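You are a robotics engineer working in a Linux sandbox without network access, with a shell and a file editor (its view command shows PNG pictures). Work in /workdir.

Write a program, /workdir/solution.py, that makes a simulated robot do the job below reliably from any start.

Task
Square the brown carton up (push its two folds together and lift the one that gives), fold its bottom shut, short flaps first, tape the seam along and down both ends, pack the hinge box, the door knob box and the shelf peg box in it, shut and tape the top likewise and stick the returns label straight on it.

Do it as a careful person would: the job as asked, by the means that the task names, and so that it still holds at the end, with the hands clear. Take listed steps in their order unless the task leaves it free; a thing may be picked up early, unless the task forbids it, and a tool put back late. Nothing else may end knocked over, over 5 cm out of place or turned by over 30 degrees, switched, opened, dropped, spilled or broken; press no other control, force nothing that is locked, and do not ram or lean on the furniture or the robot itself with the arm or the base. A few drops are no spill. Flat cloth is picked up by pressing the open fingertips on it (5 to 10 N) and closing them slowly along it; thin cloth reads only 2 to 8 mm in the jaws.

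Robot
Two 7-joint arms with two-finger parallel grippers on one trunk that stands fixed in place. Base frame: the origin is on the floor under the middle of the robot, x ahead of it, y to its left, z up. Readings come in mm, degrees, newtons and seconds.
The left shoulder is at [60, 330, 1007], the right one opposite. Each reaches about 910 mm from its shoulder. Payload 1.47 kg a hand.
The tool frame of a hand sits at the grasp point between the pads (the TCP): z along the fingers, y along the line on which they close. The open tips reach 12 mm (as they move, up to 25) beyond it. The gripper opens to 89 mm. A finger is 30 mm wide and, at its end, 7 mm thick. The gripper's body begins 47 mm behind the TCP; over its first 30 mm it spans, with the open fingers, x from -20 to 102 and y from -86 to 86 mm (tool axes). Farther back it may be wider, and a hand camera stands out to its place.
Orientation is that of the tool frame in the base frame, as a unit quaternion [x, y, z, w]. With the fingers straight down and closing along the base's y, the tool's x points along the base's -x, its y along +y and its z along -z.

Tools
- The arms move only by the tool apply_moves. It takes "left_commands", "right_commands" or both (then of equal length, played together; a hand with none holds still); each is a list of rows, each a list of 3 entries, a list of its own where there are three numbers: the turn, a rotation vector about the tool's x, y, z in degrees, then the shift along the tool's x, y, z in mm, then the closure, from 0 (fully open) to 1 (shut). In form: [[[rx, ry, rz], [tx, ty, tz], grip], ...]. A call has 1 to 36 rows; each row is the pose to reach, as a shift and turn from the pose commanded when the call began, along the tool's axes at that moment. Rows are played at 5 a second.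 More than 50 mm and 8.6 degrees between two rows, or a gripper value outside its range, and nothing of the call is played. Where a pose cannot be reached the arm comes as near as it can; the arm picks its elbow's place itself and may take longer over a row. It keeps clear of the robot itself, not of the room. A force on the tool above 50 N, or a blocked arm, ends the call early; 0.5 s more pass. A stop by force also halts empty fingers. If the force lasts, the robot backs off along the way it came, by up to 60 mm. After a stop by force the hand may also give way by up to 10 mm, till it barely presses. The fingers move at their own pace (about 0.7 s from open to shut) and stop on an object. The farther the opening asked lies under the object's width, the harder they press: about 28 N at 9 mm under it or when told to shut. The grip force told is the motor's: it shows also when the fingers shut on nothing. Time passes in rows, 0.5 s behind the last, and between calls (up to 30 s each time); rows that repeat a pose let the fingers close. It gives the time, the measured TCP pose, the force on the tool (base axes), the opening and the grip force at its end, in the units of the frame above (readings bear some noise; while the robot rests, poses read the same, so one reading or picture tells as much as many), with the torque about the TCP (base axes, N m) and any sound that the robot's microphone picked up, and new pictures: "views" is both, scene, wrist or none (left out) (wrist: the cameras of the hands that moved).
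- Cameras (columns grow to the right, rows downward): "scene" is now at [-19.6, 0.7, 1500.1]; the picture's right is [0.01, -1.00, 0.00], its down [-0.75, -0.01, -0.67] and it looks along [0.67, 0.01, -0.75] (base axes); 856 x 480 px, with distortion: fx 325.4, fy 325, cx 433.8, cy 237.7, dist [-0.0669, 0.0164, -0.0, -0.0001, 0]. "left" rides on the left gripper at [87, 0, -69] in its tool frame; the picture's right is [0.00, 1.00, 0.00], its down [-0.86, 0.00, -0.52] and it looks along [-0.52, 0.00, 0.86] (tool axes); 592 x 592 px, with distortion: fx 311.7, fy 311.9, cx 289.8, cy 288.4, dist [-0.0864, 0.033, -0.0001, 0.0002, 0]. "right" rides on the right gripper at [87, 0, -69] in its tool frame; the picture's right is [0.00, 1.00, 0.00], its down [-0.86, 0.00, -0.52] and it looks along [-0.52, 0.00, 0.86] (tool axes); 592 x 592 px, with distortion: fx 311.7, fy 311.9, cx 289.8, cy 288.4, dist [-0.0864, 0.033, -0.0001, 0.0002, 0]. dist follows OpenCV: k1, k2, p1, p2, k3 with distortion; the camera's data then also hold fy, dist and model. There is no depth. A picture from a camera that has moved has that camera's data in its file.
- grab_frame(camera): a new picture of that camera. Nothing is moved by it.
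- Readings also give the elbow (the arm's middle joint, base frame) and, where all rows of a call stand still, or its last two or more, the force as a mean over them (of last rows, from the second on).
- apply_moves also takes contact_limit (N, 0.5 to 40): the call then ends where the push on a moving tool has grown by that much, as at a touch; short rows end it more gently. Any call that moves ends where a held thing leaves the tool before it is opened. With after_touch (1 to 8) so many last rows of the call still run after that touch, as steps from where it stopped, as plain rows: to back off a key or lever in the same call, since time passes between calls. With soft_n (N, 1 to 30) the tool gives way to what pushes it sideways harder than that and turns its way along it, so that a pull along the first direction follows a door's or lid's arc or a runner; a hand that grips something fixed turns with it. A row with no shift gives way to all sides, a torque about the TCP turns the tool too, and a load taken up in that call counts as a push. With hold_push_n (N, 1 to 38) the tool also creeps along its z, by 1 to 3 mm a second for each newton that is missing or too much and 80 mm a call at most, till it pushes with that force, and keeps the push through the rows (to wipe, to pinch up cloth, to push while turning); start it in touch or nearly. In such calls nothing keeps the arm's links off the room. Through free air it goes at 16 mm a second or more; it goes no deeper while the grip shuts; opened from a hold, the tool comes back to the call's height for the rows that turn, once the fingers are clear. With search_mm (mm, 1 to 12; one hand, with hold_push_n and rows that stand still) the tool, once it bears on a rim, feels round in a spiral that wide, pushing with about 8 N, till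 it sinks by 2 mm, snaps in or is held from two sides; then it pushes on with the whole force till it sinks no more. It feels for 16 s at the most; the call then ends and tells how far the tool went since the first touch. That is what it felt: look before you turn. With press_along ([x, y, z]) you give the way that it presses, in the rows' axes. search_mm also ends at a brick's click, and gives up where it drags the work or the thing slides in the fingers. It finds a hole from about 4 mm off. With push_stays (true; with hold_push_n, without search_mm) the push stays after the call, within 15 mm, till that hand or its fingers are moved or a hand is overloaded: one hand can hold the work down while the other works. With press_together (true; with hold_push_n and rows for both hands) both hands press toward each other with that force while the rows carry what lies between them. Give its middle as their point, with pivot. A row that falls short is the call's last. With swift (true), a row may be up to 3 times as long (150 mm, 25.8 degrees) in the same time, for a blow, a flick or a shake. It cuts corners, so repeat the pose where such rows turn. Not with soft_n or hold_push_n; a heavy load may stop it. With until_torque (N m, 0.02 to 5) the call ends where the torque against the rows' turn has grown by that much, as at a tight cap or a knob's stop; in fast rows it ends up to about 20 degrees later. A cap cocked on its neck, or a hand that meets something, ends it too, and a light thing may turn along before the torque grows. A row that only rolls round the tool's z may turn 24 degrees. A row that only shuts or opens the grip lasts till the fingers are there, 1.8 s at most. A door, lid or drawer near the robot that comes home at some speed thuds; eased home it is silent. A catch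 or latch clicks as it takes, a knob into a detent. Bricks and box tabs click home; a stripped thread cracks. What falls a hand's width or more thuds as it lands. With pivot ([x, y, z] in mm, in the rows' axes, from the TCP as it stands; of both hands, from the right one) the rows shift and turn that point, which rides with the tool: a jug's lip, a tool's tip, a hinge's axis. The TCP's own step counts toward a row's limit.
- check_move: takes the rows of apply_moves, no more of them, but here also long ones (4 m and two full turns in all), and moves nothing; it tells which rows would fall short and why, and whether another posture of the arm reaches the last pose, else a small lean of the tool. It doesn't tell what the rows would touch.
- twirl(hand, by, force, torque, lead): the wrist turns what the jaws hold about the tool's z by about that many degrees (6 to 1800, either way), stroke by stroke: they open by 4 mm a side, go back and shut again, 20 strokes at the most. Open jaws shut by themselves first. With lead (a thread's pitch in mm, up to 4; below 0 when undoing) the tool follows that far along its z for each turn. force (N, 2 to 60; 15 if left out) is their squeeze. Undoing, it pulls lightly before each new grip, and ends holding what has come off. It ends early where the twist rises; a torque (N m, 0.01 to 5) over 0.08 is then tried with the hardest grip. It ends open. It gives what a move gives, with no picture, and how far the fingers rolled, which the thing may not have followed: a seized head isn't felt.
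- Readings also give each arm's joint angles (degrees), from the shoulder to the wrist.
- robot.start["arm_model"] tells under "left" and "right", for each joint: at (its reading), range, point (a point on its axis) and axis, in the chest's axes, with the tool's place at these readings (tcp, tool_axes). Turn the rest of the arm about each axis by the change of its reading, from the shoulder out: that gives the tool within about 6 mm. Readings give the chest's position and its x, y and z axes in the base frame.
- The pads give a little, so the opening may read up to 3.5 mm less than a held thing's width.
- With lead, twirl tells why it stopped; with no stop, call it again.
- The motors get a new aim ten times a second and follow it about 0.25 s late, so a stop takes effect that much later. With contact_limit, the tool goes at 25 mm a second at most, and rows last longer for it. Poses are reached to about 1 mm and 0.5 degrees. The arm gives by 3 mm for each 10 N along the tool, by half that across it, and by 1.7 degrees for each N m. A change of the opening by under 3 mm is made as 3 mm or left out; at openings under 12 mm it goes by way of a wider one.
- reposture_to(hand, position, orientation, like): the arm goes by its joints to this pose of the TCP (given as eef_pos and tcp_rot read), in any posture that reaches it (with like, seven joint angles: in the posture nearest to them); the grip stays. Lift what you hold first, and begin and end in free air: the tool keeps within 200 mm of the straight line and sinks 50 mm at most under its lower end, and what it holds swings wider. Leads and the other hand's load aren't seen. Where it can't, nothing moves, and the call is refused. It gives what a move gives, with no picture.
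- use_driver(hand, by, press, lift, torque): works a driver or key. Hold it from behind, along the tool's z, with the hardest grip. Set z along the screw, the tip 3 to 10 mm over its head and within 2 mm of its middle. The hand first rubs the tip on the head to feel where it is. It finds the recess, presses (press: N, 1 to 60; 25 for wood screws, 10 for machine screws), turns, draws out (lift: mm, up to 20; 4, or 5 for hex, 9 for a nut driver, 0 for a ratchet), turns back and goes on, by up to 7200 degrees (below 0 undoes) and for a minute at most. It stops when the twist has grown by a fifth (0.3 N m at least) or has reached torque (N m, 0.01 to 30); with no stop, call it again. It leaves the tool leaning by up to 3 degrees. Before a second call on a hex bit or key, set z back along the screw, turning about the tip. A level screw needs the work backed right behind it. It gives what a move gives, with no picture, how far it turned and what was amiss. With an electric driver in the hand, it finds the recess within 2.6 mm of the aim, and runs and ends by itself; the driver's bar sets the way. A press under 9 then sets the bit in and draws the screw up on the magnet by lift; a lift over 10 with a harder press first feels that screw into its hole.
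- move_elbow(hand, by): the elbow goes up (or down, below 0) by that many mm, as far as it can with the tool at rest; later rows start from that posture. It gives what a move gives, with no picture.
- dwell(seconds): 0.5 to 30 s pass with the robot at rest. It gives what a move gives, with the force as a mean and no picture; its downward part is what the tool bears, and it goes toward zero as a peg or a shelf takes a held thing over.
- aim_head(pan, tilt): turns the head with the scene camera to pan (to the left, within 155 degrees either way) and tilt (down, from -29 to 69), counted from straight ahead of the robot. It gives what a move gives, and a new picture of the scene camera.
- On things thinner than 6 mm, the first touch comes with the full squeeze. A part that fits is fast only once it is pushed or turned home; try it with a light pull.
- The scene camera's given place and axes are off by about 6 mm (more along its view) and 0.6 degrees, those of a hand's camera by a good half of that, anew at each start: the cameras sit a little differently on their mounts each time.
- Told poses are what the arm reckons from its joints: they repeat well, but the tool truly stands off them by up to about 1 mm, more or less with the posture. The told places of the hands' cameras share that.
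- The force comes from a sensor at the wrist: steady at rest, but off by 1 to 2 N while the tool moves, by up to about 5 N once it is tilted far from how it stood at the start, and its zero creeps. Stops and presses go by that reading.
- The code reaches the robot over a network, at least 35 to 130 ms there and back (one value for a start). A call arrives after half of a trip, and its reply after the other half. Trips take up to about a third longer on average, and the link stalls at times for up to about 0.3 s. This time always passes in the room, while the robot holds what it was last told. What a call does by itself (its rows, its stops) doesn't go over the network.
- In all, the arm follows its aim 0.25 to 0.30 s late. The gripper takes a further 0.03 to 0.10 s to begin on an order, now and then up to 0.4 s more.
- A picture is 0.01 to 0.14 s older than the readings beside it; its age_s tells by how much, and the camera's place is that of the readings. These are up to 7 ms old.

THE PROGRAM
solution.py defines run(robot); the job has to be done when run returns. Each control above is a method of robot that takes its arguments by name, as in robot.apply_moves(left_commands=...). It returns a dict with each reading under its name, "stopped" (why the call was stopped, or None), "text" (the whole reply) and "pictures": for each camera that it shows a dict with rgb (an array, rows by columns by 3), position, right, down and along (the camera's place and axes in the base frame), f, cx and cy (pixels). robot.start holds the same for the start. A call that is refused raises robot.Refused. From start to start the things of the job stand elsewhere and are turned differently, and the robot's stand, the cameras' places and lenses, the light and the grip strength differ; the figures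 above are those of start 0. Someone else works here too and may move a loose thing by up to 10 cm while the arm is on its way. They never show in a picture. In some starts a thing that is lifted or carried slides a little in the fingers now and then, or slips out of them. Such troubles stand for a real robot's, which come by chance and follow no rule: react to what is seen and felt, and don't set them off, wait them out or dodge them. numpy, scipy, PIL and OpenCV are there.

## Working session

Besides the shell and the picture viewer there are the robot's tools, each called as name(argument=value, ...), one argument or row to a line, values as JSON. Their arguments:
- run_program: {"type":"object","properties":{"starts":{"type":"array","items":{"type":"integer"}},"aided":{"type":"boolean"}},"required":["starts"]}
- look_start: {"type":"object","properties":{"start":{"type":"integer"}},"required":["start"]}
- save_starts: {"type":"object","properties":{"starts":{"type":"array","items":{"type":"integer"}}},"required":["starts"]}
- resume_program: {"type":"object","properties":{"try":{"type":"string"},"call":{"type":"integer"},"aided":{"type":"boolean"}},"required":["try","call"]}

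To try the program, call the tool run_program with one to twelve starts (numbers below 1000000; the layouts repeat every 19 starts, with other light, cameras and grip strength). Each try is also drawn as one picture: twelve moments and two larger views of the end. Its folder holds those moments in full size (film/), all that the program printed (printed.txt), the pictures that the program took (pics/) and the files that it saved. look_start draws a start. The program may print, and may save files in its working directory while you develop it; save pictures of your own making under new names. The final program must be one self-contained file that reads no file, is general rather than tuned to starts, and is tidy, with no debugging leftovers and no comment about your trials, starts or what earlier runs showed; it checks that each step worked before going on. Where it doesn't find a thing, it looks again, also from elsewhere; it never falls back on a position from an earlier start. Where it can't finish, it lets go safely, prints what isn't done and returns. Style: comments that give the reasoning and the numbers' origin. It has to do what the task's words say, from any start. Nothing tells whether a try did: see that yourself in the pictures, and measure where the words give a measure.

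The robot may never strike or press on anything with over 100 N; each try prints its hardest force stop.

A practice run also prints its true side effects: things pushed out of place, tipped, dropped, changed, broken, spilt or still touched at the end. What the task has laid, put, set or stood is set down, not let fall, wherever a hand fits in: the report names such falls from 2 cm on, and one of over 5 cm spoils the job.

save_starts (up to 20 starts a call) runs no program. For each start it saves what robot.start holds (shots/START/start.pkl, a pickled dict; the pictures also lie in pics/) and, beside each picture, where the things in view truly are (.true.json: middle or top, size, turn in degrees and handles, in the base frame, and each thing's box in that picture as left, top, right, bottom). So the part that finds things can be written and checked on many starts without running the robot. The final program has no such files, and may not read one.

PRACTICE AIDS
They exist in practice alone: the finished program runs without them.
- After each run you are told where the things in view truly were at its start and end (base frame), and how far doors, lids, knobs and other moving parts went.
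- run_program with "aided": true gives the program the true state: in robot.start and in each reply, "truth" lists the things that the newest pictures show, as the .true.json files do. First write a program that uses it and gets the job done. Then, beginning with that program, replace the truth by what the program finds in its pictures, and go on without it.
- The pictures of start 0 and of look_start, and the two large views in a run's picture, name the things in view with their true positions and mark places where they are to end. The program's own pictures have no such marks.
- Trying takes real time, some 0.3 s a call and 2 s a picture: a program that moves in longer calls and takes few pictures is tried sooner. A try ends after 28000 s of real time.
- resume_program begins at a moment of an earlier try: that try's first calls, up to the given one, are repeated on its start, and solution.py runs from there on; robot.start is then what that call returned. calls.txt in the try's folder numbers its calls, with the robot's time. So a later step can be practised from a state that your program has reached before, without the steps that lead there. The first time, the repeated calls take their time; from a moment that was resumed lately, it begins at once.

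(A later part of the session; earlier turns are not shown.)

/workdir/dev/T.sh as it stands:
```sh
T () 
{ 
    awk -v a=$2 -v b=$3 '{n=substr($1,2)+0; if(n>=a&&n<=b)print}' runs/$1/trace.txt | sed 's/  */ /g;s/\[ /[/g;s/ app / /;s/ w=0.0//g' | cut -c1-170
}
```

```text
truly, parts that move: brown carton left bottom flap turns from 90 (shut) to 0 (open) degrees: 0 at the start, 0 to 163.7 on the way, 90.1 at the end; brown carton front bottom flap turns from 90 (shut) to 0 (open) degrees: 0 at the start, 0 to 90.3 on the way, 90.3 at the end; brown carton back bottom flap turns from 90 (shut) to 0 (open) degrees: 0 at the start, -6.9 to 90.4 on the way, 90.3 at the end; brown carton left wall turns from 90 (shut) to 0 (open) degrees: 2 at the start, 2 to 135 on the way, 87.4 at the end; brown carton back wall turns from 90 (shut) to 0 (open) degrees: 178 at the start, 45 to 178 on the way, 92.6 at the end; brown carton left top flap turns from 90 (shut) to 0 (open) degrees: 0 at the start, -1.3 to 0 on the way, -1.1 at the end; brown carton front top flap turns from 90 (shut) to 0 (open) degrees: 0 at the start, -0.9 to 3.2 on the way, 1.1 at the end; brown carton back top flap turns from 90 (shut) to 0 (open) degrees: 0 at the start, -2.6 to 1.2 on the way, -0.4 at the end

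start 16: the program ran to its end; ended at 1007 s after 539 calls; force stops 0; side effects: none; picture: runs/074_start16/film.png
truly, at the start (base frame, mm): brown carton middle [631.0, -253.0, 722.0], turned -83.0 degrees; hinge box middle [578.0, -36.0, 738.0], turned -45.0 degrees; brown carton inside top [587.0, -259.0, 798.0], turned -83.0 degrees; door knob box middle [679.0, 89.0, 739.0], turned -159.0 degrees; shelf peg box middle [590.0, 195.0, 735.0], turned -64.0 degrees; returns label middle [830.0, 46.0, 795.0], turned -68.0 degrees; brown carton left bottom flap middle [542.0, -229.0, 728.0], turned to 0.0 degrees (shut 90.0, open 0.0); brown carton front bottom flap middle [543.0, -264.0, 722.0], turned to 0.0 degrees (shut 90.0, open 0.0); brown carton back bottom flap middle [562.0, -413.0, 731.0], turned to 0.0 degrees (shut 90.0, open 0.0); brown carton left wall middle [627.0, -218.0, 728.0], turned to 2.0 degrees (shut 90.0, open 0.0); brown carton back wall middle [650.0, -402.0, 731.0], turned to 178.0 degrees (shut 90.0, open 0.0)
truly, at the end (base frame, mm): brown carton middle [552.0, -253.0, 772.0], turned 137.0 degrees; returns label middle [578.0, -222.0, 825.0], turned -134.0 degrees; brown carton front top flap middle [578.0, -225.0, 823.0], turned to 90.3 degrees (shut 90.0, open 0.0); brown carton left top flap middle [656.0, -246.0, 818.0], turned to 91.1 degrees (shut 90.0, open 0.0); brown carton right top flap middle [550.0, -143.0, 819.0], turned to 90.3 degrees (shut 90.0, open 0.0); brown carton back top flap middle [627.0, -165.0, 823.0], turned to 90.3 degrees (shut 90.0, open 0.0)
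truly, parts that move: brown carton left bottom flap turns from 90 (shut) to 0 (open) degrees: 0 at the start, -0.2 to 163.6 on the way, 89.7 at the end; brown carton front bottom flap turns from 90 (shut) to 0 (open) degrees: 0 at the start, -0.6 to 90.4 on the way, 90.2 at the end; brown carton back bottom flap turns from 90 (shut) to 0 (open) degrees: 0 at the start, -7.2 to 90.4 on the way, 90 at the end; brown carton left wall turns from 90 (shut) to 0 (open) degrees: 2 at the start, 2 to 135 on the way, 87.9 at the end; brown carton back wall turns from 90 (shut) to 0 (open) degrees: 178 at the start, 45 to 178 on the way, 92.1 at the end; brown carton back top flap turns from 90 (shut) to 0 (open) degrees: 0 at the start, -49.8 to 90.3 on the way, 90.3 at the end; brown carton front top flap turns from 90 (shut) to 0 (open) degrees: 0 at the start, -45.4 to 90.4 on the way, 90.3 at the end; brown carton left top flap turns from 90 (shut) to 0 (open) degrees: 0 at the start, -1.5 to 168.5 on the way, 91.1 at the end

start 17: the program ran to its end; ended at 1180 s after 627 calls; force stops 0; side effects: none; picture: runs/074_start17/film.png
truly, at the start (base frame, mm): brown carton middle [571.0, -130.0, 722.0], turned -94.0 degrees; hinge box middle [448.0, 158.0, 738.0], turned -60.0 degrees; brown carton inside top [526.0, -127.0, 798.0], turned -94.0 degrees; door knob box middle [541.0, 124.0, 739.0], turned -77.0 degrees; shelf peg box middle [644.0, 239.0, 735.0], turned 132.0 degrees; returns label middle [703.0, 130.0, 795.0], turned -90.0 degrees; brown carton front bottom flap middle [482.0, -124.0, 722.0], turned to 0.0 degrees (shut 90.0, open 0.0); brown carton left bottom flap middle [488.0, -89.0, 728.0], turned to 0.0 degrees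 (shut 90.0, open 0.0); brown carton back bottom flap middle [472.0, -273.0, 731.0], turned to 0.0 degrees (shut 90.0, open 0.0); brown carton left wall middle [573.0, -95.0, 728.0], turned to 2.0 degrees (shut 90.0, open 0.0); brown carton back wall middle [561.0, -279.0, 731.0], turned to 178.0 degrees (shut 90.0, open 0.0); label feeder middle [729.0, 130.0, 757.0], turned -90.0 degrees; brown carton left top flap middle [658.0, -100.0, 728.0], turned to 0.0 degrees (shut 90.0, open 0.0); brown carton front top flap middle [659.0, -136.0, 722.0], turned to 0.0 degrees (shut 90.0, open 0.0); brown carton back top flap middle [649.0, -285.0, 731.0], turned to 0.0 degrees (shut 90.0, open 0.0)
truly, at the end (base frame, mm): brown carton middle [561.0, -234.0, 772.0], turned 142.0 degrees; returns label middle [585.0, -199.0, 825.0], turned -129.0 degrees; brown carton front top flap middle [584.0, -204.0, 823.0], turned to 90.3 degrees (shut 90.0, open 0.0); brown carton right top flap middle [549.0, -126.0, 819.0], turned to 90.3 degrees (shut 90.0, open 0.0); brown carton left top flap middle [663.0, -219.0, 819.0], turned to 90.6 degrees (shut 90.0, open 0.0); red tape gun middle [623.0, -512.0, 749.0], turned 9.0 degrees; brown carton right wall middle [518.0, -103.0, 772.0], turned to 88.1 degrees (shut 90.0, open 0.0)
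truly, parts that move: brown carton front bottom flap turns from 90 (shut) to 0 (open) degrees: 0 at the start, -0.3 to 90.3 on the way, 90.1 at the end; brown carton left bottom flap turns from 90 (shut) to 0 (open) degrees: 0 at the start, -2.1 to 165.2 on the way, 89.7 at the end; brown carton back bottom flap turns from 90 (shut) to 0 (open) degrees: 0 at the start, -6.8 to 90.4 on the way, 90 at the end; brown carton left wall turns from 90 (shut) to 0 (open) degrees: 2 at the start, 2 to 135 on the way, 88.1 at the end; brown carton back wall turns from 90 (shut) to 0 (open) degrees: 178 at the start, 45 to 178 on the way, 91.9 at the end; brown carton left top flap turns from 90 (shut) to 0 (open) degrees: 0 at the start, -1.3 to 167.9 on the way, 90.6 at the end; brown carton front top flap turns from 90 (shut) to 0 (open) degrees: 0 at the start, -45 to 90.3 on the way, 90.3 at the end; brown carton back top flap turns from 90 (shut) to 0 (open) degrees: 0 at the start, -50.4 to 90.3 on the way, 90.3 at the end

start 18: the program ran to its end; ended at 1181 s after 628 calls; force stops 0; side effects: returns back top is still touched; returns front top is still touched; picture: runs/074_start18/film.png
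truly, at the start (base frame, mm): brown carton middle [562.0, -214.0, 722.0], turned -14.0 degrees; hinge box middle [460.0, 155.0, 738.0], turned 104.0 degrees; brown carton inside top [552.0, -257.0, 798.0], turned -14.0 degrees; door knob box middle [577.0, 75.0, 739.0], turned 14.0 degrees; shelf peg box middle [631.0, 291.0, 735.0], turned 123.0 degrees; returns label middle [694.0, 58.0, 795.0], turned -114.0 degrees; brown carton left bottom flap middle [508.0, -288.0, 728.0], turned to 0.0 degrees (shut 90.0, open 0.0); brown carton front bottom flap middle [541.0, -300.0, 722.0], turned to 0.0 degrees (shut 90.0, open 0.0); brown carton left wall middle [528.0, -205.0, 728.0], turned to 2.0 degrees (shut 90.0, open 0.0); label feeder middle [718.0, 48.0, 757.0], turned -114.0 degrees; brown carton left top flap middle [549.0, -123.0, 728.0], turned to 0.0 degrees (shut 90.0, open 0.0); brown carton front top flap middle [584.0, -128.0, 722.0], turned to 0.0 degrees (shut 90.0, open 0.0); brown carton back bottom flap middle [686.0, -336.0, 731.0], turned to 0.0 degrees (shut 90.0, open 0.0); brown carton back wall middle [708.0, -250.0, 731.0], turned to 178.0 degrees (shut 90.0, open 0.0); red tape gun middle [612.0, -506.0, 749.0], turned 10.0 degrees; brown carton back top flap middle [729.0, -164.0, 731.0], turned to 0.0 degrees (shut 90.0, open 0.0)
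truly, at the end (base frame, mm): brown carton middle [645.0, -163.0, 778.0], turned 169.0 degrees; door knob box middle [689.0, -88.0, 748.0], turned 80.0 degrees; shelf peg box middle [654.0, -78.0, 780.0], turned 82.0 degrees; returns label middle [694.0, 58.0, 795.0], turned -114.0 degrees; brown carton front top flap middle [645.0, -158.0, 867.0], turned to 2.0 degrees (shut 90.0, open 0.0); brown carton back top flap middle [666.0, -19.0, 860.0], turned to 17.9 degrees (shut 90.0, open 0.0); brown carton right top flap middle [584.0, -70.0, 820.0], turned to 92.7 degrees (shut 90.0, open 0.0); brown carton left top flap middle [730.0, -100.0, 832.0], turned to 75.0 degrees (shut 90.0, open 0.0); brown carton right wall middle [546.0, -66.0, 775.0], turned to 87.8 degrees (shut 90.0, open 0.0); brown carton back wall middle [668.0, -11.0, 772.0], turned to 92.2 degrees (shut 90.0, open 0.0); brown carton front bottom flap middle [651.0, -127.0, 726.0], turned to 90.0 degrees (shut 90.0, open 0.0); brown carton left wall middle [766.0, -107.0, 775.0], turned to 87.8 degrees (shut 90.0, open 0.0); brown carton left bottom flap middle [728.0, -104.0, 728.0], turned to 89.7 degrees (shut 90.0, open 0.0); label feeder middle [718.0, 48.0, 757.0], turned -114.0 degrees; carton leaflet middle [958.0, -94.0, 853.0], turned -75.0 degrees; red tape gun middle [613.0, -507.0, 749.0], turned 10.0 degrees
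truly, parts that move: brown carton left bottom flap turns from 90 (shut) to 0 (open) degrees: 0 at the start, -0.3 to 164.7 on the way, 89.7 at the end; brown carton front bottom flap turns from 90 (shut) to 0 (open) degrees: 0 at the start, -0.1 to 90.3 on the way, 90 at the end; brown carton left wall turns from 90 (shut) to 0 (open) degrees: 2 at the start, 2 to 135 on the way, 87.8 at the end; brown carton left top flap turns from 90 (shut) to 0 (open) degrees: 0 at the start, -1.3 to 135.3 on the way, 75 at the end; brown carton front top flap turns from 90 (shut) to 0 (open) degrees: 0 at the start, -45.6 to 5.3 on the way, 2 at the end; brown carton back bottom flap turns from 90 (shut) to 0 (open) degrees: 0 at the start, -7.4 to 90.4 on the way, 90 at the end; brown carton back wall turns from 90 (shut) to 0 (open) degrees: 178 at the start, 45 to 178 on the way, 92.2 at the end; brown carton back top flap turns from 90 (shut) to 0 (open) degrees: 0 at the start, -48.7 to 19.7 on the way, 17.9 at the end

start 44: the program ran to its end; ended at 1024 s after 568 calls; force stops 0; side effects: returns back top is still touched; returns front top is still touched; picture: runs/074_start44/film.png
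truly, at the start (base frame, mm): brown carton middle [578.0, -105.0, 722.0], turned -90.0 degrees; hinge box middle [466.0, 127.0, 738.0], turned 111.0 degrees; brown carton inside top [533.0, -105.0, 798.0], turned -90.0 degrees; door knob box middle [574.0, 126.0, 739.0], turned -176.0 degrees; shelf peg box middle [590.0, 293.0, 735.0], turned -9.0 degrees; returns label middle [703.0, 130.0, 795.0], turned -90.0 degrees; brown carton front bottom flap middle [489.0, -105.0, 722.0], turned to 0.0 degrees (shut 90.0, open 0.0); brown carton left bottom flap middle [493.0, -70.0, 728.0], turned to 0.0 degrees (shut 90.0, open 0.0); brown carton back bottom flap middle [489.0, -255.0, 731.0], turned to 0.0 degrees (shut 90.0, open 0.0); brown carton left wall middle [578.0, -70.0, 728.0], turned to 2.0 degrees (shut 90.0, open 0.0); brown carton back wall middle [578.0, -255.0, 731.0], turned to 178.0 degrees (shut 90.0, open 0.0); brown carton left top flap middle [663.0, -70.0, 728.0], turned to 0.0 degrees (shut 90.0, open 0.0); brown carton front top flap middle [667.0, -105.0, 722.0], turned to 0.0 degrees (shut 90.0, open 0.0); brown carton back top flap middle [667.0, -255.0, 731.0], turned to 0.0 degrees (shut 90.0, open 0.0); label feeder middle [729.0, 130.0, 757.0], turned -90.0 degrees
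truly, at the end (base frame, mm): brown carton middle [666.0, -135.0, 772.0], turned -179.0 degrees; door knob box middle [698.0, -48.0, 746.0], turned 91.0 degrees; shelf peg box middle [663.0, -50.0, 778.0], turned -87.0 degrees; returns label middle [703.0, 130.0, 795.0], turned -90.0 degrees; brown carton front top flap middle [666.0, -134.0, 861.0], turned to 2.0 degrees (shut 90.0, open 0.0); brown carton back top flap middle [659.0, 8.0, 860.0], turned to 15.7 degrees (shut 90.0, open 0.0); brown carton right top flap middle [589.0, -58.0, 817.0], turned to 92.8 degrees (shut 90.0, open 0.0); brown carton right wall middle [551.0, -60.0, 772.0], turned to 87.8 degrees (shut 90.0, open 0.0); brown carton left top flap middle [737.0, -58.0, 829.0], turned to 74.9 degrees (shut 90.0, open 0.0); brown carton back wall middle [658.0, 18.0, 772.0], turned to 92.2 degrees (shut 90.0, open 0.0); brown carton front bottom flap middle [666.0, -97.0, 722.0], turned to 90.0 degrees (shut 90.0, open 0.0); brown carton left wall middle [774.0, -56.0, 772.0], turned to 87.8 degrees (shut 90.0, open 0.0); brown carton left bottom flap middle [736.0, -58.0, 725.0], turned to 89.7 degrees (shut 90.0, open 0.0); label feeder middle [729.0, 130.0, 757.0], turned -90.0 degrees; carton leaflet middle [957.0, -180.0, 853.0], turned -90.0 degrees; red tape gun middle [613.0, -509.0, 749.0], turned 10.0 degrees
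truly, parts that move: brown carton front bottom flap turns from 90 (shut) to 0 (open) degrees: 0 at the start, -0.4 to 90.4 on the way, 90 at the end; brown carton left bottom flap turns from 90 (shut) to 0 (open) degrees: 0 at the start, -0.3 to 165.3 on the way, 89.7 at the end; brown carton back bottom flap turns from 90 (shut) to 0 (open) degrees: 0 at the start, -7.3 to 90.3 on the way, 90 at the end; brown carton left wall turns from 90 (shut) to 0 (open) degrees: 2 at the start, 2 to 135 on the way, 87.8 at the end; brown carton back wall turns from 90 (shut) to 0 (open) degrees: 178 at the start, 45 to 178 on the way, 92.2 at the end; brown carton left top flap turns from 90 (shut) to 0 (open) degrees: 0 at the start, -1.3 to 135.2 on the way, 74.9 at the end; brown carton front top flap turns from 90 (shut) to 0 (open) degrees: 0 at the start, -45.1 to 3.7 on the way, 2 at the end; brown carton back top flap turns from 90 (shut) to 0 (open) degrees: 0 at the start, -79.9 to 18.7 on the way, 15.7 at the end

start 38: the program ran to its end; ended at 959 s after 510 calls; force stops 0; side effects: none; picture: runs/074_start38/film.png
truly, at the start (base frame, mm): brown carton middle [629.0, -155.0, 722.0], turned -90.0 degrees; hinge box middle [530.0, 106.0, 738.0], turned -142.0 degrees; brown carton inside top [584.0, -155.0, 798.0], turned -90.0 degrees; door knob box middle [532.0, 223.0, 739.0], turned 119.0 degrees; shelf peg box middle [667.0, 103.0, 735.0], turned 161.0 degrees; returns label middle [791.0, 58.0, 795.0], turned -121.0 degrees; brown carton back bottom flap middle [539.0, -305.0, 731.0], turned to 0.0 degrees (shut 90.0, open 0.0); brown carton front bottom flap middle [540.0, -155.0, 722.0], turned to 0.0 degrees (shut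 90.0, open 0.0); brown carton back wall middle [628.0, -305.0, 731.0], turned to 178.0 degrees (shut 90.0, open 0.0); brown carton left bottom flap middle [544.0, -120.0, 728.0], turned to 0.0 degrees (shut 90.0, open 0.0); brown carton left wall middle [629.0, -120.0, 728.0], turned to 2.0 degrees (shut 90.0, open 0.0); brown carton back top flap middle [717.0, -305.0, 731.0], turned to 0.0 degrees (shut 90.0, open 0.0); label feeder middle [813.0, 45.0, 757.0], turned -121.0 degrees; brown carton front top flap middle [717.0, -155.0, 722.0], turned to 0.0 degrees (shut 90.0, open 0.0); brown carton left top flap middle [714.0, -120.0, 728.0], turned to 0.0 degrees (shut 90.0, open 0.0); red tape gun middle [662.0, -556.0, 749.0], turned 10.0 degrees
truly, at the end (base frame, mm): brown carton middle [557.0, -230.0, 772.0], turned 140.0 degrees; returns label middle [581.0, -197.0, 825.0], turned -130.0 degrees; brown carton front top flap middle [582.0, -201.0, 823.0], turned to 90.3 degrees (shut 90.0, open 0.0); brown carton right top flap middle [549.0, -121.0, 819.0], turned to 90.0 degrees (shut 90.0, open 0.0); brown carton left top flap middle [660.0, -218.0, 819.0], turned to 90.0 degrees (shut 90.0, open 0.0); brown carton right wall middle [519.0, -98.0, 772.0], turned to 87.8 degrees (shut 90.0, open 0.0)
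truly, parts that move: brown carton back bottom flap turns from 90 (shut) to 0 (open) degrees: 0 at the start, -7.2 to 90.3 on the way, 90 at the end; brown carton front bottom flap turns from 90 (shut) to 0 (open) degrees: 0 at the start, 0 to 90.4 on the way, 90.1 at the end; brown carton back wall turns from 90 (shut) to 0 (open) degrees: 178 at the start, 45 to 178 on the way, 92.2 at the end; brown carton left bottom flap turns from 90 (shut) to 0 (open) degrees: 0 at the start, -1.4 to 164.7 on the way, 89.7 at the end; brown carton left wall turns from 90 (shut) to 0 (open) degrees: 2 at the start, 2 to 135 on the way, 87.8 at the end; brown carton back top flap turns from 90 (shut) to 0 (open) degrees: 0 at the start, -50.7 to 90.3 on the way, 90.3 at the end; brown carton front top flap turns from 90 (shut) to 0 (open) degrees: 0 at the start, -45.1 to 90.3 on the way, 90.3 at the end; brown carton left top flap turns from 90 (shut) to 0 (open) degrees: 0 at the start, -1.4 to 167.6 on the way, 90 at the end

start 40: the program ran to its end; ended at 1108 s after 614 calls; force stops 0; side effects: returns back top is still touched; returns front top is still touched; picture: runs/074_start40/film.png
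truly, at the start (base frame, mm): brown carton middle [592.0, -164.0, 722.0], turned -93.0 degrees; hinge box middle [629.0, 196.0, 738.0], turned 149.0 degrees; brown carton inside top [548.0, -162.0, 798.0], turned -93.0 degrees; door knob box middle [586.0, 69.0, 739.0], turned 155.0 degrees; shelf peg box middle [535.0, 311.0, 735.0], turned -97.0 degrees; returns label middle [761.0, 106.0, 795.0], turned -86.0 degrees; brown carton back bottom flap middle [495.0, -309.0, 731.0], turned to 0.0 degrees (shut 90.0, open 0.0); brown carton front bottom flap middle [504.0, -160.0, 722.0], turned to 0.0 degrees (shut 90.0, open 0.0); brown carton back wall middle [584.0, -314.0, 731.0], turned to 178.0 degrees (shut 90.0, open 0.0); brown carton left bottom flap middle [509.0, -125.0, 728.0], turned to 0.0 degrees (shut 90.0, open 0.0); brown carton left wall middle [594.0, -129.0, 728.0], turned to 2.0 degrees (shut 90.0, open 0.0); brown carton back top flap middle [673.0, -319.0, 731.0], turned to 0.0 degrees (shut 90.0, open 0.0); label feeder middle [787.0, 108.0, 757.0], turned -86.0 degrees; brown carton front top flap middle [681.0, -169.0, 722.0], turned to 0.0 degrees (shut 90.0, open 0.0); brown carton left top flap middle [679.0, -134.0, 728.0], turned to 0.0 degrees (shut 90.0, open 0.0); red tape gun middle [662.0, -506.0, 749.0], turned 10.0 degrees
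truly, at the end (base frame, mm): brown carton middle [674.0, -119.0, 772.0], turned -179.0 degrees; door knob box middle [702.0, -34.0, 746.0], turned 92.0 degrees; shelf peg box middle [668.0, -36.0, 777.0], turned -86.0 degrees; returns label middle [761.0, 106.0, 795.0], turned -86.0 degrees; brown carton front top flap middle [674.0, -118.0, 861.0], turned to 1.3 degrees (shut 90.0, open 0.0); brown carton back top flap middle [665.0, 22.0, 859.0], turned to 19.2 degrees (shut 90.0, open 0.0); brown carton right top flap middle [595.0, -42.0, 817.0], turned to 92.5 degrees (shut 90.0, open 0.0); brown carton right wall middle [557.0, -45.0, 772.0], turned to 87.6 degrees (shut 90.0, open 0.0); brown carton left top flap middle [744.0, -42.0, 829.0], turned to 75.1 degrees (shut 90.0, open 0.0); brown carton back wall middle [664.0, 35.0, 772.0], turned to 92.4 degrees (shut 90.0, open 0.0); brown carton front bottom flap middle [673.0, -81.0, 722.0], turned to 90.0 degrees (shut 90.0, open 0.0); brown carton left wall middle [781.0, -40.0, 772.0], turned to 87.6 degrees (shut 90.0, open 0.0); brown carton left bottom flap middle [743.0, -42.0, 725.0], turned to 89.7 degrees (shut 90.0, open 0.0); label feeder middle [787.0, 108.0, 757.0], turned -86.0 degrees; carton leaflet middle [997.0, -240.0, 853.0], turned -84.0 degrees; red tape gun middle [662.0, -506.0, 749.0], turned 10.0 degrees
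truly, parts that move: brown carton back bottom flap turns from 90 (shut) to 0 (open) degrees: 0 at the start, -7.2 to 90.3 on the way, 90 at the end; brown carton front bottom flap turns from 90 (shut) to 0 (open) degrees: 0 at the start, -0.5 to 90.4 on the way, 90 at the end; brown carton back wall turns from 90 (shut) to 0 (open) degrees: 178 at the start, 45 to 178 on the way, 92.4 at the end; brown carton left bottom flap turns from 90 (shut) to 0 (open) degrees: 0 at the start, -0.2 to 164.8 on the way, 89.7 at the end; brown carton left wall turns from 90 (shut) to 0 (open) degrees: 2 at the start, 2 to 135 on the way, 87.6 at the end; brown carton back top flap turns from 90 (shut) to 0 (open) degrees: 0 at the start, -46.6 to 19.6 on the way, 19.2 at the end; brown carton front top flap turns from 90 (shut) to 0 (open) degrees: 0 at the start, -44.9 to 3.6 on the way, 1.3 at the end; brown carton left top flap turns from 90 (shut) to 0 (open) degrees: 0 at the start, -1.5 to 135.3 on the way, 75.1 at the end

start 42: the program ran to its end; ended at 1291 s after 741 calls; force stops 0; side effects: none; picture: runs/074_start42/film.png
truly, at the start (base frame, mm): brown carton middle [638.0, 4.0, 722.0], turned -79.0 degrees; hinge box middle [469.0, 190.0, 738.0], turned 71.0 degrees; brown carton inside top [594.0, -4.0, 798.0], turned -79.0 degrees; door knob box middle [567.0, 163.0, 739.0], turned -3.0 degrees; shelf peg box middle [533.0, 310.0, 735.0], turned 56.0 degrees; returns label middle [703.0, 215.0, 795.0], turned -92.0 degrees; brown carton back bottom flap middle [579.0, -160.0, 731.0], turned to 0.0 degrees (shut 90.0, open 0.0); brown carton front bottom flap middle [550.0, -13.0, 722.0], turned to 0.0 degrees (shut 90.0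, open 0.0); brown carton left bottom flap middle [547.0, 23.0, 728.0], turned to 0.0 degrees (shut 90.0, open 0.0); brown carton back wall middle [666.0, -143.0, 731.0], turned to 178.0 degrees (shut 90.0, open 0.0); brown carton left wall middle [631.0, 39.0, 728.0], turned to 2.0 degrees (shut 90.0, open 0.0); brown carton back top flap middle [753.0, -126.0, 731.0], turned to 0.0 degrees (shut 90.0, open 0.0); brown carton front top flap middle [725.0, 21.0, 722.0], turned to 0.0 degrees (shut 90.0, open 0.0); brown carton left top flap middle [714.0, 55.0, 728.0], turned to 0.0 degrees (shut 90.0, open 0.0); label feeder middle [729.0, 214.0, 757.0], turned -92.0 degrees
truly, at the end (base frame, mm): brown carton middle [573.0, -240.0, 772.0], turned 143.0 degrees; returns label middle [594.0, -206.0, 825.0], turned -128.0 degrees; brown carton front top flap middle [595.0, -210.0, 823.0], turned to 90.2 degrees (shut 90.0, open 0.0); brown carton left top flap middle [674.0, -222.0, 819.0], turned to 90.1 degrees (shut 90.0, open 0.0); red tape gun middle [627.0, -456.0, 749.0], turned 8.0 degrees; brown carton right top flap middle [558.0, -132.0, 819.0], turned to 90.0 degrees (shut 90.0, open 0.0); brown carton right wall middle [527.0, -110.0, 772.0], turned to 87.7 degrees (shut 90.0, open 0.0)
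truly, parts that move: brown carton back bottom flap turns from 90 (shut) to 0 (open) degrees: 0 at the start, -7.3 to 90.4 on the way, 90 at the end; brown carton front bottom flap turns from 90 (shut) to 0 (open) degrees: 0 at the start, -8.3 to 90.4 on the way, 90 at the end; brown carton left bottom flap turns from 90 (shut) to 0 (open) degrees: 0 at the start, -1.2 to 164.9 on the way, 89.7 at the end; brown carton back wall turns from 90 (shut) to 0 (open) degrees: 178 at the start, 45 to 178 on the way, 92.3 at the end; brown carton left wall turns from 90 (shut) to 0 (open) degrees: 2 at the start, 2 to 135 on the way, 87.7 at the end; brown carton back top flap turns from 90 (shut) to 0 (open) degrees: 0 at the start, -45.5 to 90.3 on the way, 90.3 at the end; brown carton front top flap turns from 90 (shut) to 0 (open) degrees: 0 at the start, -44.4 to 90.3 on the way, 90.2 at the end; brown carton left top flap turns from 90 (shut) to 0 (open) degrees: 0 at the start, -1.3 to 168.4 on the way, 90.1 at the end

start 43: the program ran to its end; ended at 1093 s after 574 calls; force stops 0; side effects: returns back top is still touched; returns front top is still touched; picture: runs/074_start43/film.png
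truly, at the start (base frame, mm): brown carton middle [662.0, -134.0, 722.0], turned -88.0 degrees; hinge box middle [612.0, 40.0, 738.0], turned -179.0 degrees; brown carton inside top [617.0, -135.0, 798.0], turned -88.0 degrees; door knob box middle [649.0, 202.0, 739.0], turned -9.0 degrees; shelf peg box middle [717.0, 99.0, 735.0], turned -84.0 degrees; returns label middle [827.0, 38.0, 795.0], turned -114.0 degrees; brown carton front bottom flap middle [573.0, -137.0, 722.0], turned to 0.0 degrees (shut 90.0, open 0.0); brown carton left bottom flap middle [576.0, -102.0, 728.0], turned to 0.0 degrees (shut 90.0, open 0.0); brown carton back bottom flap middle [579.0, -287.0, 731.0], turned to 0.0 degrees (shut 90.0, open 0.0); brown carton left wall middle [660.0, -98.0, 728.0], turned to 2.0 degrees (shut 90.0, open 0.0); brown carton back wall middle [668.0, -283.0, 731.0], turned to 178.0 degrees (shut 90.0, open 0.0)
truly, at the end (base frame, mm): brown carton middle [665.0, -145.0, 772.0], turned 178.0 degrees; door knob box middle [700.0, -62.0, 746.0], turned -92.0 degrees; shelf peg box middle [664.0, -61.0, 777.0], turned 90.0 degrees; returns label middle [827.0, 38.0, 795.0], turned -114.0 degrees; brown carton front top flap middle [665.0, -144.0, 861.0], turned to 1.4 degrees (shut 90.0, open 0.0); brown carton back top flap middle [664.0, -4.0, 859.0], turned to 19.3 degrees (shut 90.0, open 0.0); brown carton right top flap middle [591.0, -65.0, 817.0], turned to 93.2 degrees (shut 90.0, open 0.0); brown carton right wall middle [553.0, -65.0, 772.0], turned to 87.6 degrees (shut 90.0, open 0.0); brown carton left top flap middle [740.0, -73.0, 829.0], turned to 75.2 degrees (shut 90.0, open 0.0); brown carton back wall middle [665.0, 8.0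, 772.0], turned to 92.4 degrees (shut 90.0, open 0.0); brown carton front bottom flap middle [667.0, -107.0, 722.0], turned to 90.0 degrees (shut 90.0, open 0.0); brown carton left wall middle [777.0, -72.0, 772.0], turned to 87.6 degrees (shut 90.0, open 0.0); brown carton left bottom flap middle [739.0, -73.0, 725.0], turned to 89.7 degrees (shut 90.0, open 0.0); label feeder middle [850.0, 28.0, 757.0], turned -114.0 degrees
truly, parts that move: brown carton front bottom flap turns from 90 (shut) to 0 (open) degrees: 0 at the start, -0.2 to 90.4 on the way, 90 at the end; brown carton left bottom flap turns from 90 (shut) to 0 (open) degrees: 0 at the start, 0 to 164.8 on the way, 89.7 at the end; brown carton back bottom flap turns from 90 (shut) to 0 (open) degrees: 0 at the start, -7.2 to 90.4 on the way, 90 at the end; brown carton left wall turns from 90 (shut) to 0 (open) degrees: 2 at the start, 2 to 135 on the way, 87.6 at the end; brown carton back wall turns from 90 (shut) to 0 (open) degrees: 178 at the start, 45 to 178 on the way, 92.4 at the end; brown carton back top flap turns from 90 (shut) to 0 (open) degrees: 0 at the start, -46.1 to 19.6 on the way, 19.3 at the end; brown carton left top flap turns from 90 (shut) to 0 (open) degrees: 0 at the start, -1.5 to 135.1 on the way, 75.2 at the end; brown carton front top flap turns from 90 (shut) to 0 (open) degrees: 0 at the start, -45.1 to 4 on the way, 1.4 at the end
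```

```bash
cd /workdir; dev/L 12 "xxxx|found|sites|stock|REFUSED" 170 | grep -v "^ see\|^ press" | sed 's/ see #.*//;s/ press #.*//' | awk '/^==/{printf "\n%s ",$2;next}{printf "%s ",$0}' | cut -c1-900
```

```text
runs/074_start10 [1] #23 again #51 green m=0.38 [701.8 -20.9 -12.9] moved 1  again #61 green m=0.64 [714.7 222. -14.4] moved 6 [2] #80 drag #85 card [674. -345. -66.]->[626. -309. -70.] [3] #121 [4] #140 [5] #153 [6] #169 [7] #193  gun end #273 slid [-3.5 -1.3 7.8 1.4 -2.1 4.3]  trouble #294 [450. 150. 1130.] [636. -374. 1015.] Trouble in shutting and taping the bottom: no tape is seen along the seam [7] #313  STOP #382 stopped in row 2 (left hand): the held thing left the tool; the  [8] #433 [9] #451 [10] #473 [11] #501 again #509 green m=0.56 [653.1 233.1 -16.1] moved 67 [12] #532 STOP #546 stopped in row 5 (left hand): the held thing left the tool; the   trouble #546 [495. 159. 891.] [450. -420. 1130.] Trouble in packing the shelf peg box: the left hand lost what it carried [12] #566 [13] #590 [14] #603 hops #604+8 l [21 -21 -18 126 51 71 -160] -> [-55 -24 63 98 21 94 165] strain 6.7 
runs/074_start13 [1] #19 [2] #38 [3] #65 [4] #84 [5] #97 [6] #113 [7] #137  gun end #213 slid [2.9 1.1 4.5 3.8 -0.9 4.4] [8] #233 [9] #255 [10] #277 [11] #305 [12] #329 again #340 red m=0.72 [501.9 82.2 -107.7] moved 59  STOP #354 stopped in row 6 (left hand): the held thing left the tool; the   #354 heard: thud  trouble #354 [525. -33. 965.] [450. -420. 1130.] Trouble in packing the shelf peg box: the left hand lost what it carried [12] #375 again #390 red m=0.33 [451.9 -4.4 -94.1] moved 4 [13] #404 [14] #421 [15] #449 hops #450+1 l [10 -24 -4 128 48 61 142] -> [-48 -32 51 110 34 80 158] strain 8.7 [16] #544 [17] #567 The carton is packed, taped and labelled. end wall 1975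 
runs/074_start14 [1] #19 [2] #19 [3] #55 [4] #74 [5] #87 [6] #105 [7] #128 [8] #233 [9] #251 [10] #273 again #285 blue m=0.38 [547.9 27. -110.4] moved 89  again #289 blue m=0.30 [593.5 100. -114.3] moved 86  again #293 blue m=0.47 [560.4 16.8 -110.7] moved 90  again #297 blue m=0.34 [561. 19.8 -108.4] moved 3  drag #297 blue [561. 20. -108.]->[525. 80. -108.] [10] #330 again #341 blue m=0.37 [533.2 68.8 -110.2] moved 1 [11] #354 [12] #378 [13] #404 [14] #417 [15] #442 hops #443+8 l [4 -20 -1 122 47 74 133] -> [112 -51 -55 108 -44 88 -150] strain 16.8  trouble #527 [570. -149. 847.] [331. 57. 939.] [[27. 62. 6. 50. 39. 78. -32.]] [[76. 31. 12. 115. 103. -74. 82.]] Trouble in shutting and taping the top: the right hand fell short of its aim Trouble in letting go: the right hand fell short of its aim Trouble in letting go: the right hand fell short of its aim Trouble in letting go: the righ
runs/074_start15 [1] #15 drag #18 blue [533. 31. -89.]->[521. 67. -89.] [2] #52 drag #57 card [626. -290. -87.]->[591. -315. -88.]  STOP #255 stopped in row 9 (right hand): the held thing left the tool; the  #255 heard: thud  trouble #255 [450. 150. 1128.] [608. -633. 946.] Trouble in shutting and taping the bottom: the right hand lost what it carried [7] #305 trouble #322 [450. 150. 1130.] [607. -634. 919.] Trouble in shutting and taping the bottom: a thing is not seen where it lay, nor near by [7] #373 again #386 red m=0.47 [416.2 -861.2 -0.2] moved 269  again #388 red m=0.32 [534.9 -826.8 122.2] moved 124  trouble #390 [450. 150. 1130.] [506. -789. 906.] Trouble in shutting and taping the bottom: a thing is not seen where it lay, nor near by [7] #409 hops #410+4 r [22 -25 -42 118 22 68 -5] -> [13 46 -69 47 30 153 161] strain 7.5  trouble #448 [450. 150. 1129.] [526. -836. 804.] Troubl
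runs/074_start16 [1] #19 [2] #38 [3] #68 [4] #87 [5] #100 [6] #118 [7] #142 [8] #238 [9] #260 [10] #282 [11] #306 drag #311 green [678. 88. -160.]->[678. 112. -160.] [12] #347 [13] #371 [14] #383 [15] #404 [16] #497 [17] #518 The carton is packed, taped and labelled. end wall 1933 
runs/074_start17 [1] #15 [2] #15 [3] #45 [4] #62 [5] #75 [6] #87 [7] #110  gun end #196 slid [-1.8 0.4 9.3 3. -1.6 5.2]  trouble #212 [450. 150. 1130.] [736. -255. 1015.] Trouble in shutting and taping the bottom: no tape is seen along the seam [7] #232  STOP #287 stopped in row 11 (left hand): the held thing left the tool; the [8] #329 [9] #347 [10] #369 [11] #393 [12] #417 [13] #441 [14] #453 [15] #477 [16] #582 [17] #605 The carton is packed, taped and labelled. end wall 2154 
runs/074_start18 [1] #19 [2] #38 drag #44 card [635. -233. -14.]->[600. -185. -52.] [3] #81 [4] #100 [5] #113 [6] #129 [7] #160 STOP #198 stopped in row 6 (right hand): the held thing left the tool; the  #198 heard: thud  trouble #198 [543. -123. 931.] [554. -534. 936.] Trouble in shutting and taping the bottom: the right hand lost what it carried [7] #217 [8] #319 [9] #337 [10] #359 [11] #383 [12] #409 [13] #433 [14] #445 [15] #469 hops #470+2 l [14 -24 -5 127 43 60 149] -> [-56 -38 54 109 40 84 155] strain 8.7  trouble #475 [582. -84. 908.] [561. -241. 897.] Trouble in shutting and taping the top: the long flaps do not give [15] #496  trouble #505 [584. -66. 906.] [589. -226. 897.] Trouble in shutting and taping the top: the long flaps do not give [15] #524  trouble #533 [586. -52. 906.] [611. -211. 898.] Trouble in shutting and taping the top: the long flaps do not give [15] #556  tro
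runs/074_start38 [1] #19 [2] #19 [3] #49 [4] #66 [5] #79 [6] #92 [7] #116 [8] #212 [9] #230 [10] #252 [11] #280 [12] #304 [13] #328 [14] #340 [15] #365 hops #366+8 l [14 -24 -5 127 42 60 149] -> [107 -45 -55 109 -41 85 -143] strain 18.0 [16] #466 [17] #489 The carton is packed, taped and labelled. end wall 1821 
runs/074_start40 [1] #19 [2] #38 drag #43 card [588. -239. -93.]->[588. -216. -88.] [3] #81 [4] #104 [5] #117 [6] #135 [7] #163 [8] #264 [9] #282 [10] #304 [11] #328 again #336 green m=0.41 [577.1 142.7 -84.1] moved 62 [12] #359 [13] #383 [14] #395 [15] #419 hops #420+2 l [14 -24 -5 127 43 59 149] -> [-55 -37 53 109 39 83 154] strain 8.6  trouble #425 [583. -85. 908.] [561. -243. 897.] Trouble in shutting and taping the top: the long flaps do not give [15] #446  trouble #457 [587. -68. 906.] [586. -227. 898.] Trouble in shutting and taping the top: the long flaps do not give [15] #480  trouble #491 [589. -56. 908.] [612. -213. 898.] Trouble in shutting and taping the top: the long flaps do not give [15] #514  trouble #525 [592. -41. 908.] [629. -197. 898.] Trouble in shutting and taping the top: the long flaps do not give [15] #548  trouble #557 [593. -26. 907.] [640. -179. 897.] Trouble
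runs/074_start42 [1] #19 again #25 green m=0.36 [610.6 234.5 -175.9] moved 83 [2] #45 [3] #77 [4] #104 [5] #121 [6] #133 [7] #158  gun end #245 slid [4.6 -0.5 5.8 5.5 -1.8 5.2] [8] #261 [9] #279 [10] #301 [11] #329 again #340 green m=0.39 [637.4 369.6 -6.1] moved 0 [12] #353 [13] #377 [14] #389 [15] #413 again #437 red m=0.57 [529.6 -488.9 9.9] moved 8  STOP #448 stopped in row 5 (right hand): the held thing left the tool; the  trouble #448 [545. -121. 858.] [561. -483. 897.] Trouble in shutting and taping the top: the right hand lost what it carried [15] #471  gun end #556 slid [2.5 -0.5 1. 0.8 -3.1 3.2]  trouble #572 [449. 151. 1130.] [734. -275. 941.] Trouble in shutting and taping the top: no tape is seen down the near end [15] #593  STOP #650 stopped in row 2 (left hand): the held thing left the tool; the  [16] #695 [17] #718 The carton is packed, taped and labelled. end wall 2365 
runs/074_start43 [1] #15 [2] #34 [3] #66 [4] #83 [5] #96 [6] #108 [7] #132 [8] #230 [9] #248 [10] #270 [11] #294 [12] #318 [13] #342 [14] #354 [15] #374 trouble #382 [583. -84. 908.] [559. -241. 897.] Trouble in shutting and taping the top: the long flap [15] #405  trouble #417 [630. -30. 914.] [526. -267. 905.] Trouble in shutting and taping the top: the fingers met something on their way down [15] #440  trouble #449 [586. -69. 909.] [583. -228. 897.] Trouble in shutting and taping the top: the long flaps do not give [15] #472  trouble #481 [589. -54. 908.] [604. -213. 898.] Trouble in shutting and taping the top: the long flaps do not give [15] #504  trouble #513 [591. -43. 909.] [623. -200. 898.] Trouble in shutting and taping the top: the long flaps do not give [15] #536  trouble #545 [590. -32. 908.] [637. -186. 898.] Trouble in shutting and taping the top: the long flaps do not giv
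runs/074_start44 [1] #15 [2] #15 [3] #45 [4] #62 [5] #75 [6] #87 [7] #110 [8] #209 [9] #227 [10] #249 again #261 blue m=0.73 [488.8 58.2 -68.7] moved 73 [11] #288 [12] #314 [13] #338 [14] #351 [15] #371 trouble #379 [583. -90. 907.] [557. -248. 897.] Trouble in shutting and taping the top: the long flaps do not give [15] #402  trouble #411 [587. -75. 907.] [582. -235. 898.] Trouble in shutting and taping the top: the long flaps do not give [15] #434  trouble #443 [589. -62. 907.] [604. -223. 897.] Trouble in shutting and taping the top: the long flaps do not give [15] #466  trouble #475 [590. -49. 908.] [622. -209. 898.] Trouble in shutting and taping the top: the long flaps do not give [15] #498  trouble #507 [589. -41. 908.] [635. -196. 897.] Trouble in shutting and taping the top: the long flaps do not give [15] #526  trouble #535 [586. -31. 908.] [646. -181. 898.] Trouble in shutting
```

```bash
cd /workdir; for s in 10 17; do grep -A7 "^\[7\]" runs/074_start$s/log.txt | head -8 | cut -c1-150; done; . dev/T.sh; T 074_start17 150 196 | grep -v " rep " | sed 's/|l.*|r/|r/' | cut -c1-80; cd runs; ls 074_start17/02[01]*.png 074_start10/029*.png 074_start42/057*.png 074_start42/056*.png
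```

```text
[7] #193   see #210 m=0.61 [ 540 -249  -52   88   95   82   90   88] d=9/6 err [-0.9  2.7 -0.3] th=88 [90, 90, 90, 88] z=847 tilt=90
  REFUSED after #225 reposture_to it found no way there; nothing moved
  REFUSED after #225 reposture_to it found no way there; nothing moved
  press #230+8 r went 21.6
  press #259+8 r went 17.1
  gun end #273 slid [-3.5 -1.3  7.8  1.4 -2.1  4.3]
  REFUSED after #275 reposture_to it found no way there; nothing moved
  see #289 m=0.77 [ 543 -250  -51   87   77   81   88   84] d=4/1 err [0.1 1.3 0.2] th=87 [90, 90, 90, 90] z=846 tilt=90
[7] #232   see #257 m=0.50 [ 609 -168  -30   89   86   95   97   84] d=1/-3 err [-1.   0.6  0.7] th=88 [90, 91, 90, 87] z=846 tilt=90
  press #272+9 r went 22.9
  STOP #287 stopped in row 11 (left hand): the held thing left the tool; the
[8] #329   see #347 m=0.63 [ 591 -130    0   94   95   84   88   95] d=40/30 err [ 1.9  1.5 -0.3] th=92 [0, ?, 0, 0] z=772 tilt=90
[9] #347 [10] #369 [11] #393 [12] #417 [13] #441 [14] #453 [15] #477   see #499 m=0.54 [ 604 -172  -38   92   84   97   88   91] d=2/-1 err [-0.   0.1
  press #519+8 r went 21.4
  press #548+7 r went 18.6
  REFUSED after #564 reposture_to it found no way there; nothing moved
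#150 t=294 |r [537.3 -412.3 1181.3] F=[0.5 0.8 -5.2] w=21.8
#151 t=301 |r [729.1 -223.2 1161.8] F=[0.2 0. -4.6] w=21.8
#152 t=304 |r [739.7 -227. 1039.7] F=[0.2 -0.1 -4.4] w=21.8
#153 t=305 |r [735.3 -224.7 1039.6] F=[0.2 -0.1 -4.7] w=21.8
#154 t=306 |r [732.5 -224.4 1041.2] F=[1.9 -1.3 -4.1] w=21.8
#155 t=307 |r [730.8 -222.3 1040.9] F=[2.2 -1.9 -4.3] w=21.8
#156 t=308 |r [728.6 -222. 1040.1] F=[3.3 -2.6 -4.5] w=21.8
#157 t=309 |r [727.1 -221.3 1040.9] F=[3.6 -2.3 -4.9] w=21.8
#158 t=310 |r [725.8 -220.7 1041. ] F=[4.5 -2.4 -4.7] w=21.8
#159 t=311 |r [725. -220.3 1041. ] F=[4.9 -2.9 -4.6] w=21.8
#160 t=312 |r [724.9 -220.3 1041. ] F=[4.6 -2.8 -4.9] w=21.8
#161 t=312 |r [723.6 -219.7 1041.1] F=[5.4 -3.3 -5.2] w=21.8
#162 t=316 |r [703.2 -205.8 1093.8] F=[3.2 -2.5 -2.2] w=22.2
#163 t=317 |r [702.8 -205.1 1096.3] F=[2.7 -1.4 -2.2] w=22.2
#164 t=318 |r [702.7 -205.1 1098.2] F=[2.3 -1.4 -3.3] w=22.2
#165 t=319 |r [695.6 -200.7 1102.4] F=[2.9 -2. 0.7] w=22.2
#166 t=320 |r [695.6 -200.4 1102.7] F=[1.9 -1.8 3.5] w=22.2
#167 t=321 |r [694.8 -200.6 1102.5] F=[2.2 -1.7 4. ] w=22.2
#168 t=322 |r [695.5 -200.7 1101.6] F=[3.3 -1.7 3.9] w=22.2
#169 t=323 |r [696.7 -202. 1098.6] F=[4.7 -2.8 1. ] w=22.2
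#170 t=324 |r [696.9 -202.7 1095.5] F=[5.2 -3. 0.8] w=22.2
#171 t=324 |r [696.9 -202.8 1095.5] F=[4.2 -3. 3.4] w=22.2
#172 t=325 |r [696.8 -202.7 1095.4] F=[4.2 -3. 4.5] w=22.2
#173 t=330 |r [621.9 -153.5 1091.2] F=[1.4 -0.8 6.7] w=25.0
#174 t=331 |r [622. -153.2 1091.5] F=[1.6 -0.4 6.3] w=25.0
#175 t=334 |r [621.9 -153. 1091.6] F=[1.3 -0.1 7. ] w=25.0
#176 t=341 |r [621.9 -153.4 1091.8] F=[1.1 -0.3 7.1] w=24.6
#177 t=345 |r [621.9 -153.4 1091.8] F=[1.3 -0.1 7.1] w=24.6
#178 t=346 |r [621.9 -153.4 1091.8] F=[1.2 -0.4 7.4] w=24.6
#179 t=346 |r [621.9 -153.4 1091.9] F=[1.1 -0.5 7.3] w=24.6
#180 t=347 |r [621.9 -153.4 1091.8] F=[1.4 -0.4 7. ] w=24.6
#181 t=348 |r [621.8 -153.4 1091.8] F=[1.3 -0.3 7. ] w=24.6
#182 t=349 |r [621.7 -153.4 1091.8] F=[1.3 -0.2 6.7] w=24.6
#183 t=357 |r [447.1 -44.9 1061.3] F=[0.7 0. 4. ] w=23.0
#184 t=361 |r [396.4 -15. 1021.2] F=[0.3 -0.1 -4.3] w=21.8
#185 t=362 |r [399.2 -16.3 1021.6] F=[0. 0.3 -3.9] w=21.8
#186 t=363 |r [402.1 -18.2 1022.2] F=[-0.5 0.3 -4.1] w=21.8
#187 t=364 |r [403.7 -18.9 1021.6] F=[-2.4 1.5 -3.7] w=21.8
#188 t=364 |r [403.8 -19.6 1022.2] F=[-2.8 1.9 -3.5] w=21.8
#189 t=365 |r [404.9 -19.4 1021.8] F=[-3.3 2.3 -2.9] w=21.8
#190 t=366 |r [405.9 -20.3 1022.4] F=[-3.6 2.2 -2.9] w=21.8
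#191 t=368 |r [405.4 -19.7 996.6] F=[-3.8 2.8 -2.5] w=21.8
#192 t=374 |r [331. 24.8 1131.8] F=[0.1 -0.2 -4.6] w=21.8
#193 t=375 |r [330.9 25. 1131.5] F=[0.3 0.1 -4.5] w=21.8
#194 t=378 |r [330.9 25.1 1131.5] F=[0.1 -0.1 -4.6] w=21.8
#195 t=380 |r [331. 25. 1131.6] F=[0.3 -0.1 -4.6] w=21.8
074_start10/0293_right.png
074_start10/0295_scene.png
074_start17/0205_left.png
074_start17/0206_right.png
074_start17/0207_scene.png
074_start17/0211_right.png
074_start17/0213_scene.png
074_start42/0565_left.png
074_start42/0566_right.png
074_start42/0567_scene.png
074_start42/0571_right.png
074_start42/0573_scene.png
```

```bash
cd /workdir; cat dev/o2.py; ls runs/074_start17/01[34]*.png runs/074_start17/00[01]*.png | tr '\n' ' '
```

```text
import pickle,glob,time,sys
for f in sorted(glob.glob('/workdir/src/0*.py')): exec(open(f).read())
np.set_printoptions(precision=1, suppress=True, linewidth=200)
START=pickle.load(open('/workdir/shots/0/start.pkl','rb')); ARM={h:Arm(START,h) for h in HANDS}
def load(f,mount=None):
    f=f if f.endswith('.pkl') else glob.glob(f'/workdir/runs/{f}.pkl')[0]
    pic,T=pickle.load(open(f,'rb'))
    if 'rgb' not in pic: pic['rgb']=cv2.imread(f[:-3]+'png')[:,:,::-1].copy()
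    return View(pic,np.zeros(6) if mount is None else mount),{t['name']:t for t in T or []}
def tile(ims,cols,scale=1,name='a'):
    h=max(i.shape[0] for i in ims); w=max(i.shape[1] for i in ims)
    ims=[cv2.copyMakeBorder(i,0,h-i.shape[0],0,w-i.shape[1],0) for i in ims]; ims+=[ims[0]*0]*(-len(ims)%cols)
    im=np.vstack([np.hstack(ims[i:i+cols]) for i in range(0,len(ims),cols)])
    cv2.imwrite(f'/workdir/v/{name}.png',cv2.resize(im,None,fx=scale,fy=scale,interpolation=cv2.INTER_AREA if scale<1 else cv2.INTER_CUBIC))
def draw(v,things,scale=1,crop=None):
    im=cv2.resize(v.picture['rgb'][:,:,::-1],None,fx=scale,fy=scale,interpolation=cv2.INTER_CUBIC); P=[]
    for t in things:
        w,n,seen,s=t.edges_in(v,3); px=v.pixels(w@np.vstack(t.corners())); P.append(px)
        for p,q,k in zip(px,seen,s): cv2.circle(im,tuple(((p+.5)*scale-.5).round().astype(int)),1,(0,255,0) if k>.5 and norm(p-q)<1.5 else (255,0,255),-1)
    if crop:
        P=np.vstack(P); a=np.maximum(P.min(0)-crop,0)*scale; b=(P.max(0)+crop)*scale; im=im[int(a[1]):int(b[1]),int(a[0]):int(b[0])]
    return im
def true_things(T):
    o={}; t=T['brown carton']; o['flat']=flat_carton().moved(*(vec(*t['centre'])+75*heading(t['yaw']))[:2],t['yaw'])
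    t=T['returns label']; o['label']=label_sheet(FEEDER_TOP).moved(*t['centre'][:2],wrap(t['yaw']+90,180))
    t=T.get('red tape gun',{'handles':[[0,0]],'yaw':0}); o['gun']=tape_gun().moved(*t['handles'][0][:2],t['yaw'])
    for n in BOXES: t=T[n]; o[n]=small_box(n).moved(*t['centre'][:2],t['yaw'])
    return o
def survey_set(s,names):
    M={k:np.zeros(6) for k in 'LRS'}; V={}; T={}
    for n in ('L0','L1','L2','R0','R1','R2','S'):
        v,t=load(f'02[45]_start{s}/{n}',M[n[0]]); T.update(t)
        if n in names: V[n]=v
    return M,V,T
import io,marshal,types
_s=open('/workdir/dev/ov2.py').read(); exec(_s[:_s.index('def true_carton')])
def fitrec(run,n):
    d=sorted(glob.glob(f'/workdir/runs/{run}*'))[0]; exp,riv,c,names,M=_load(open(f'{d}/{n:04d}_fit.pkl','rb').read())
    return exp,riv,c,[load(f'{d}/{k}.pkl',M[k[5:]])[0] for k in names],M,d
runs/074_start17/0001_scene.png runs/074_start17/0005_left.png runs/074_start17/0006_right.png runs/074_start17/0008_left.png runs/074_start17/0009_right.png runs/074_start17/0011_left.png runs/074_start17/0012_right.png runs/074_start17/0015_scene.png runs/074_start17/0018_left.png runs/074_start17/0019_right.png runs/074_start17/0131_right.png runs/074_start17/0132_scene.png runs/074_start17/0135_right.png runs/074_start17/0138_right.png runs/074_start17/0140_right.png runs/074_start17/0143_right.png 
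```

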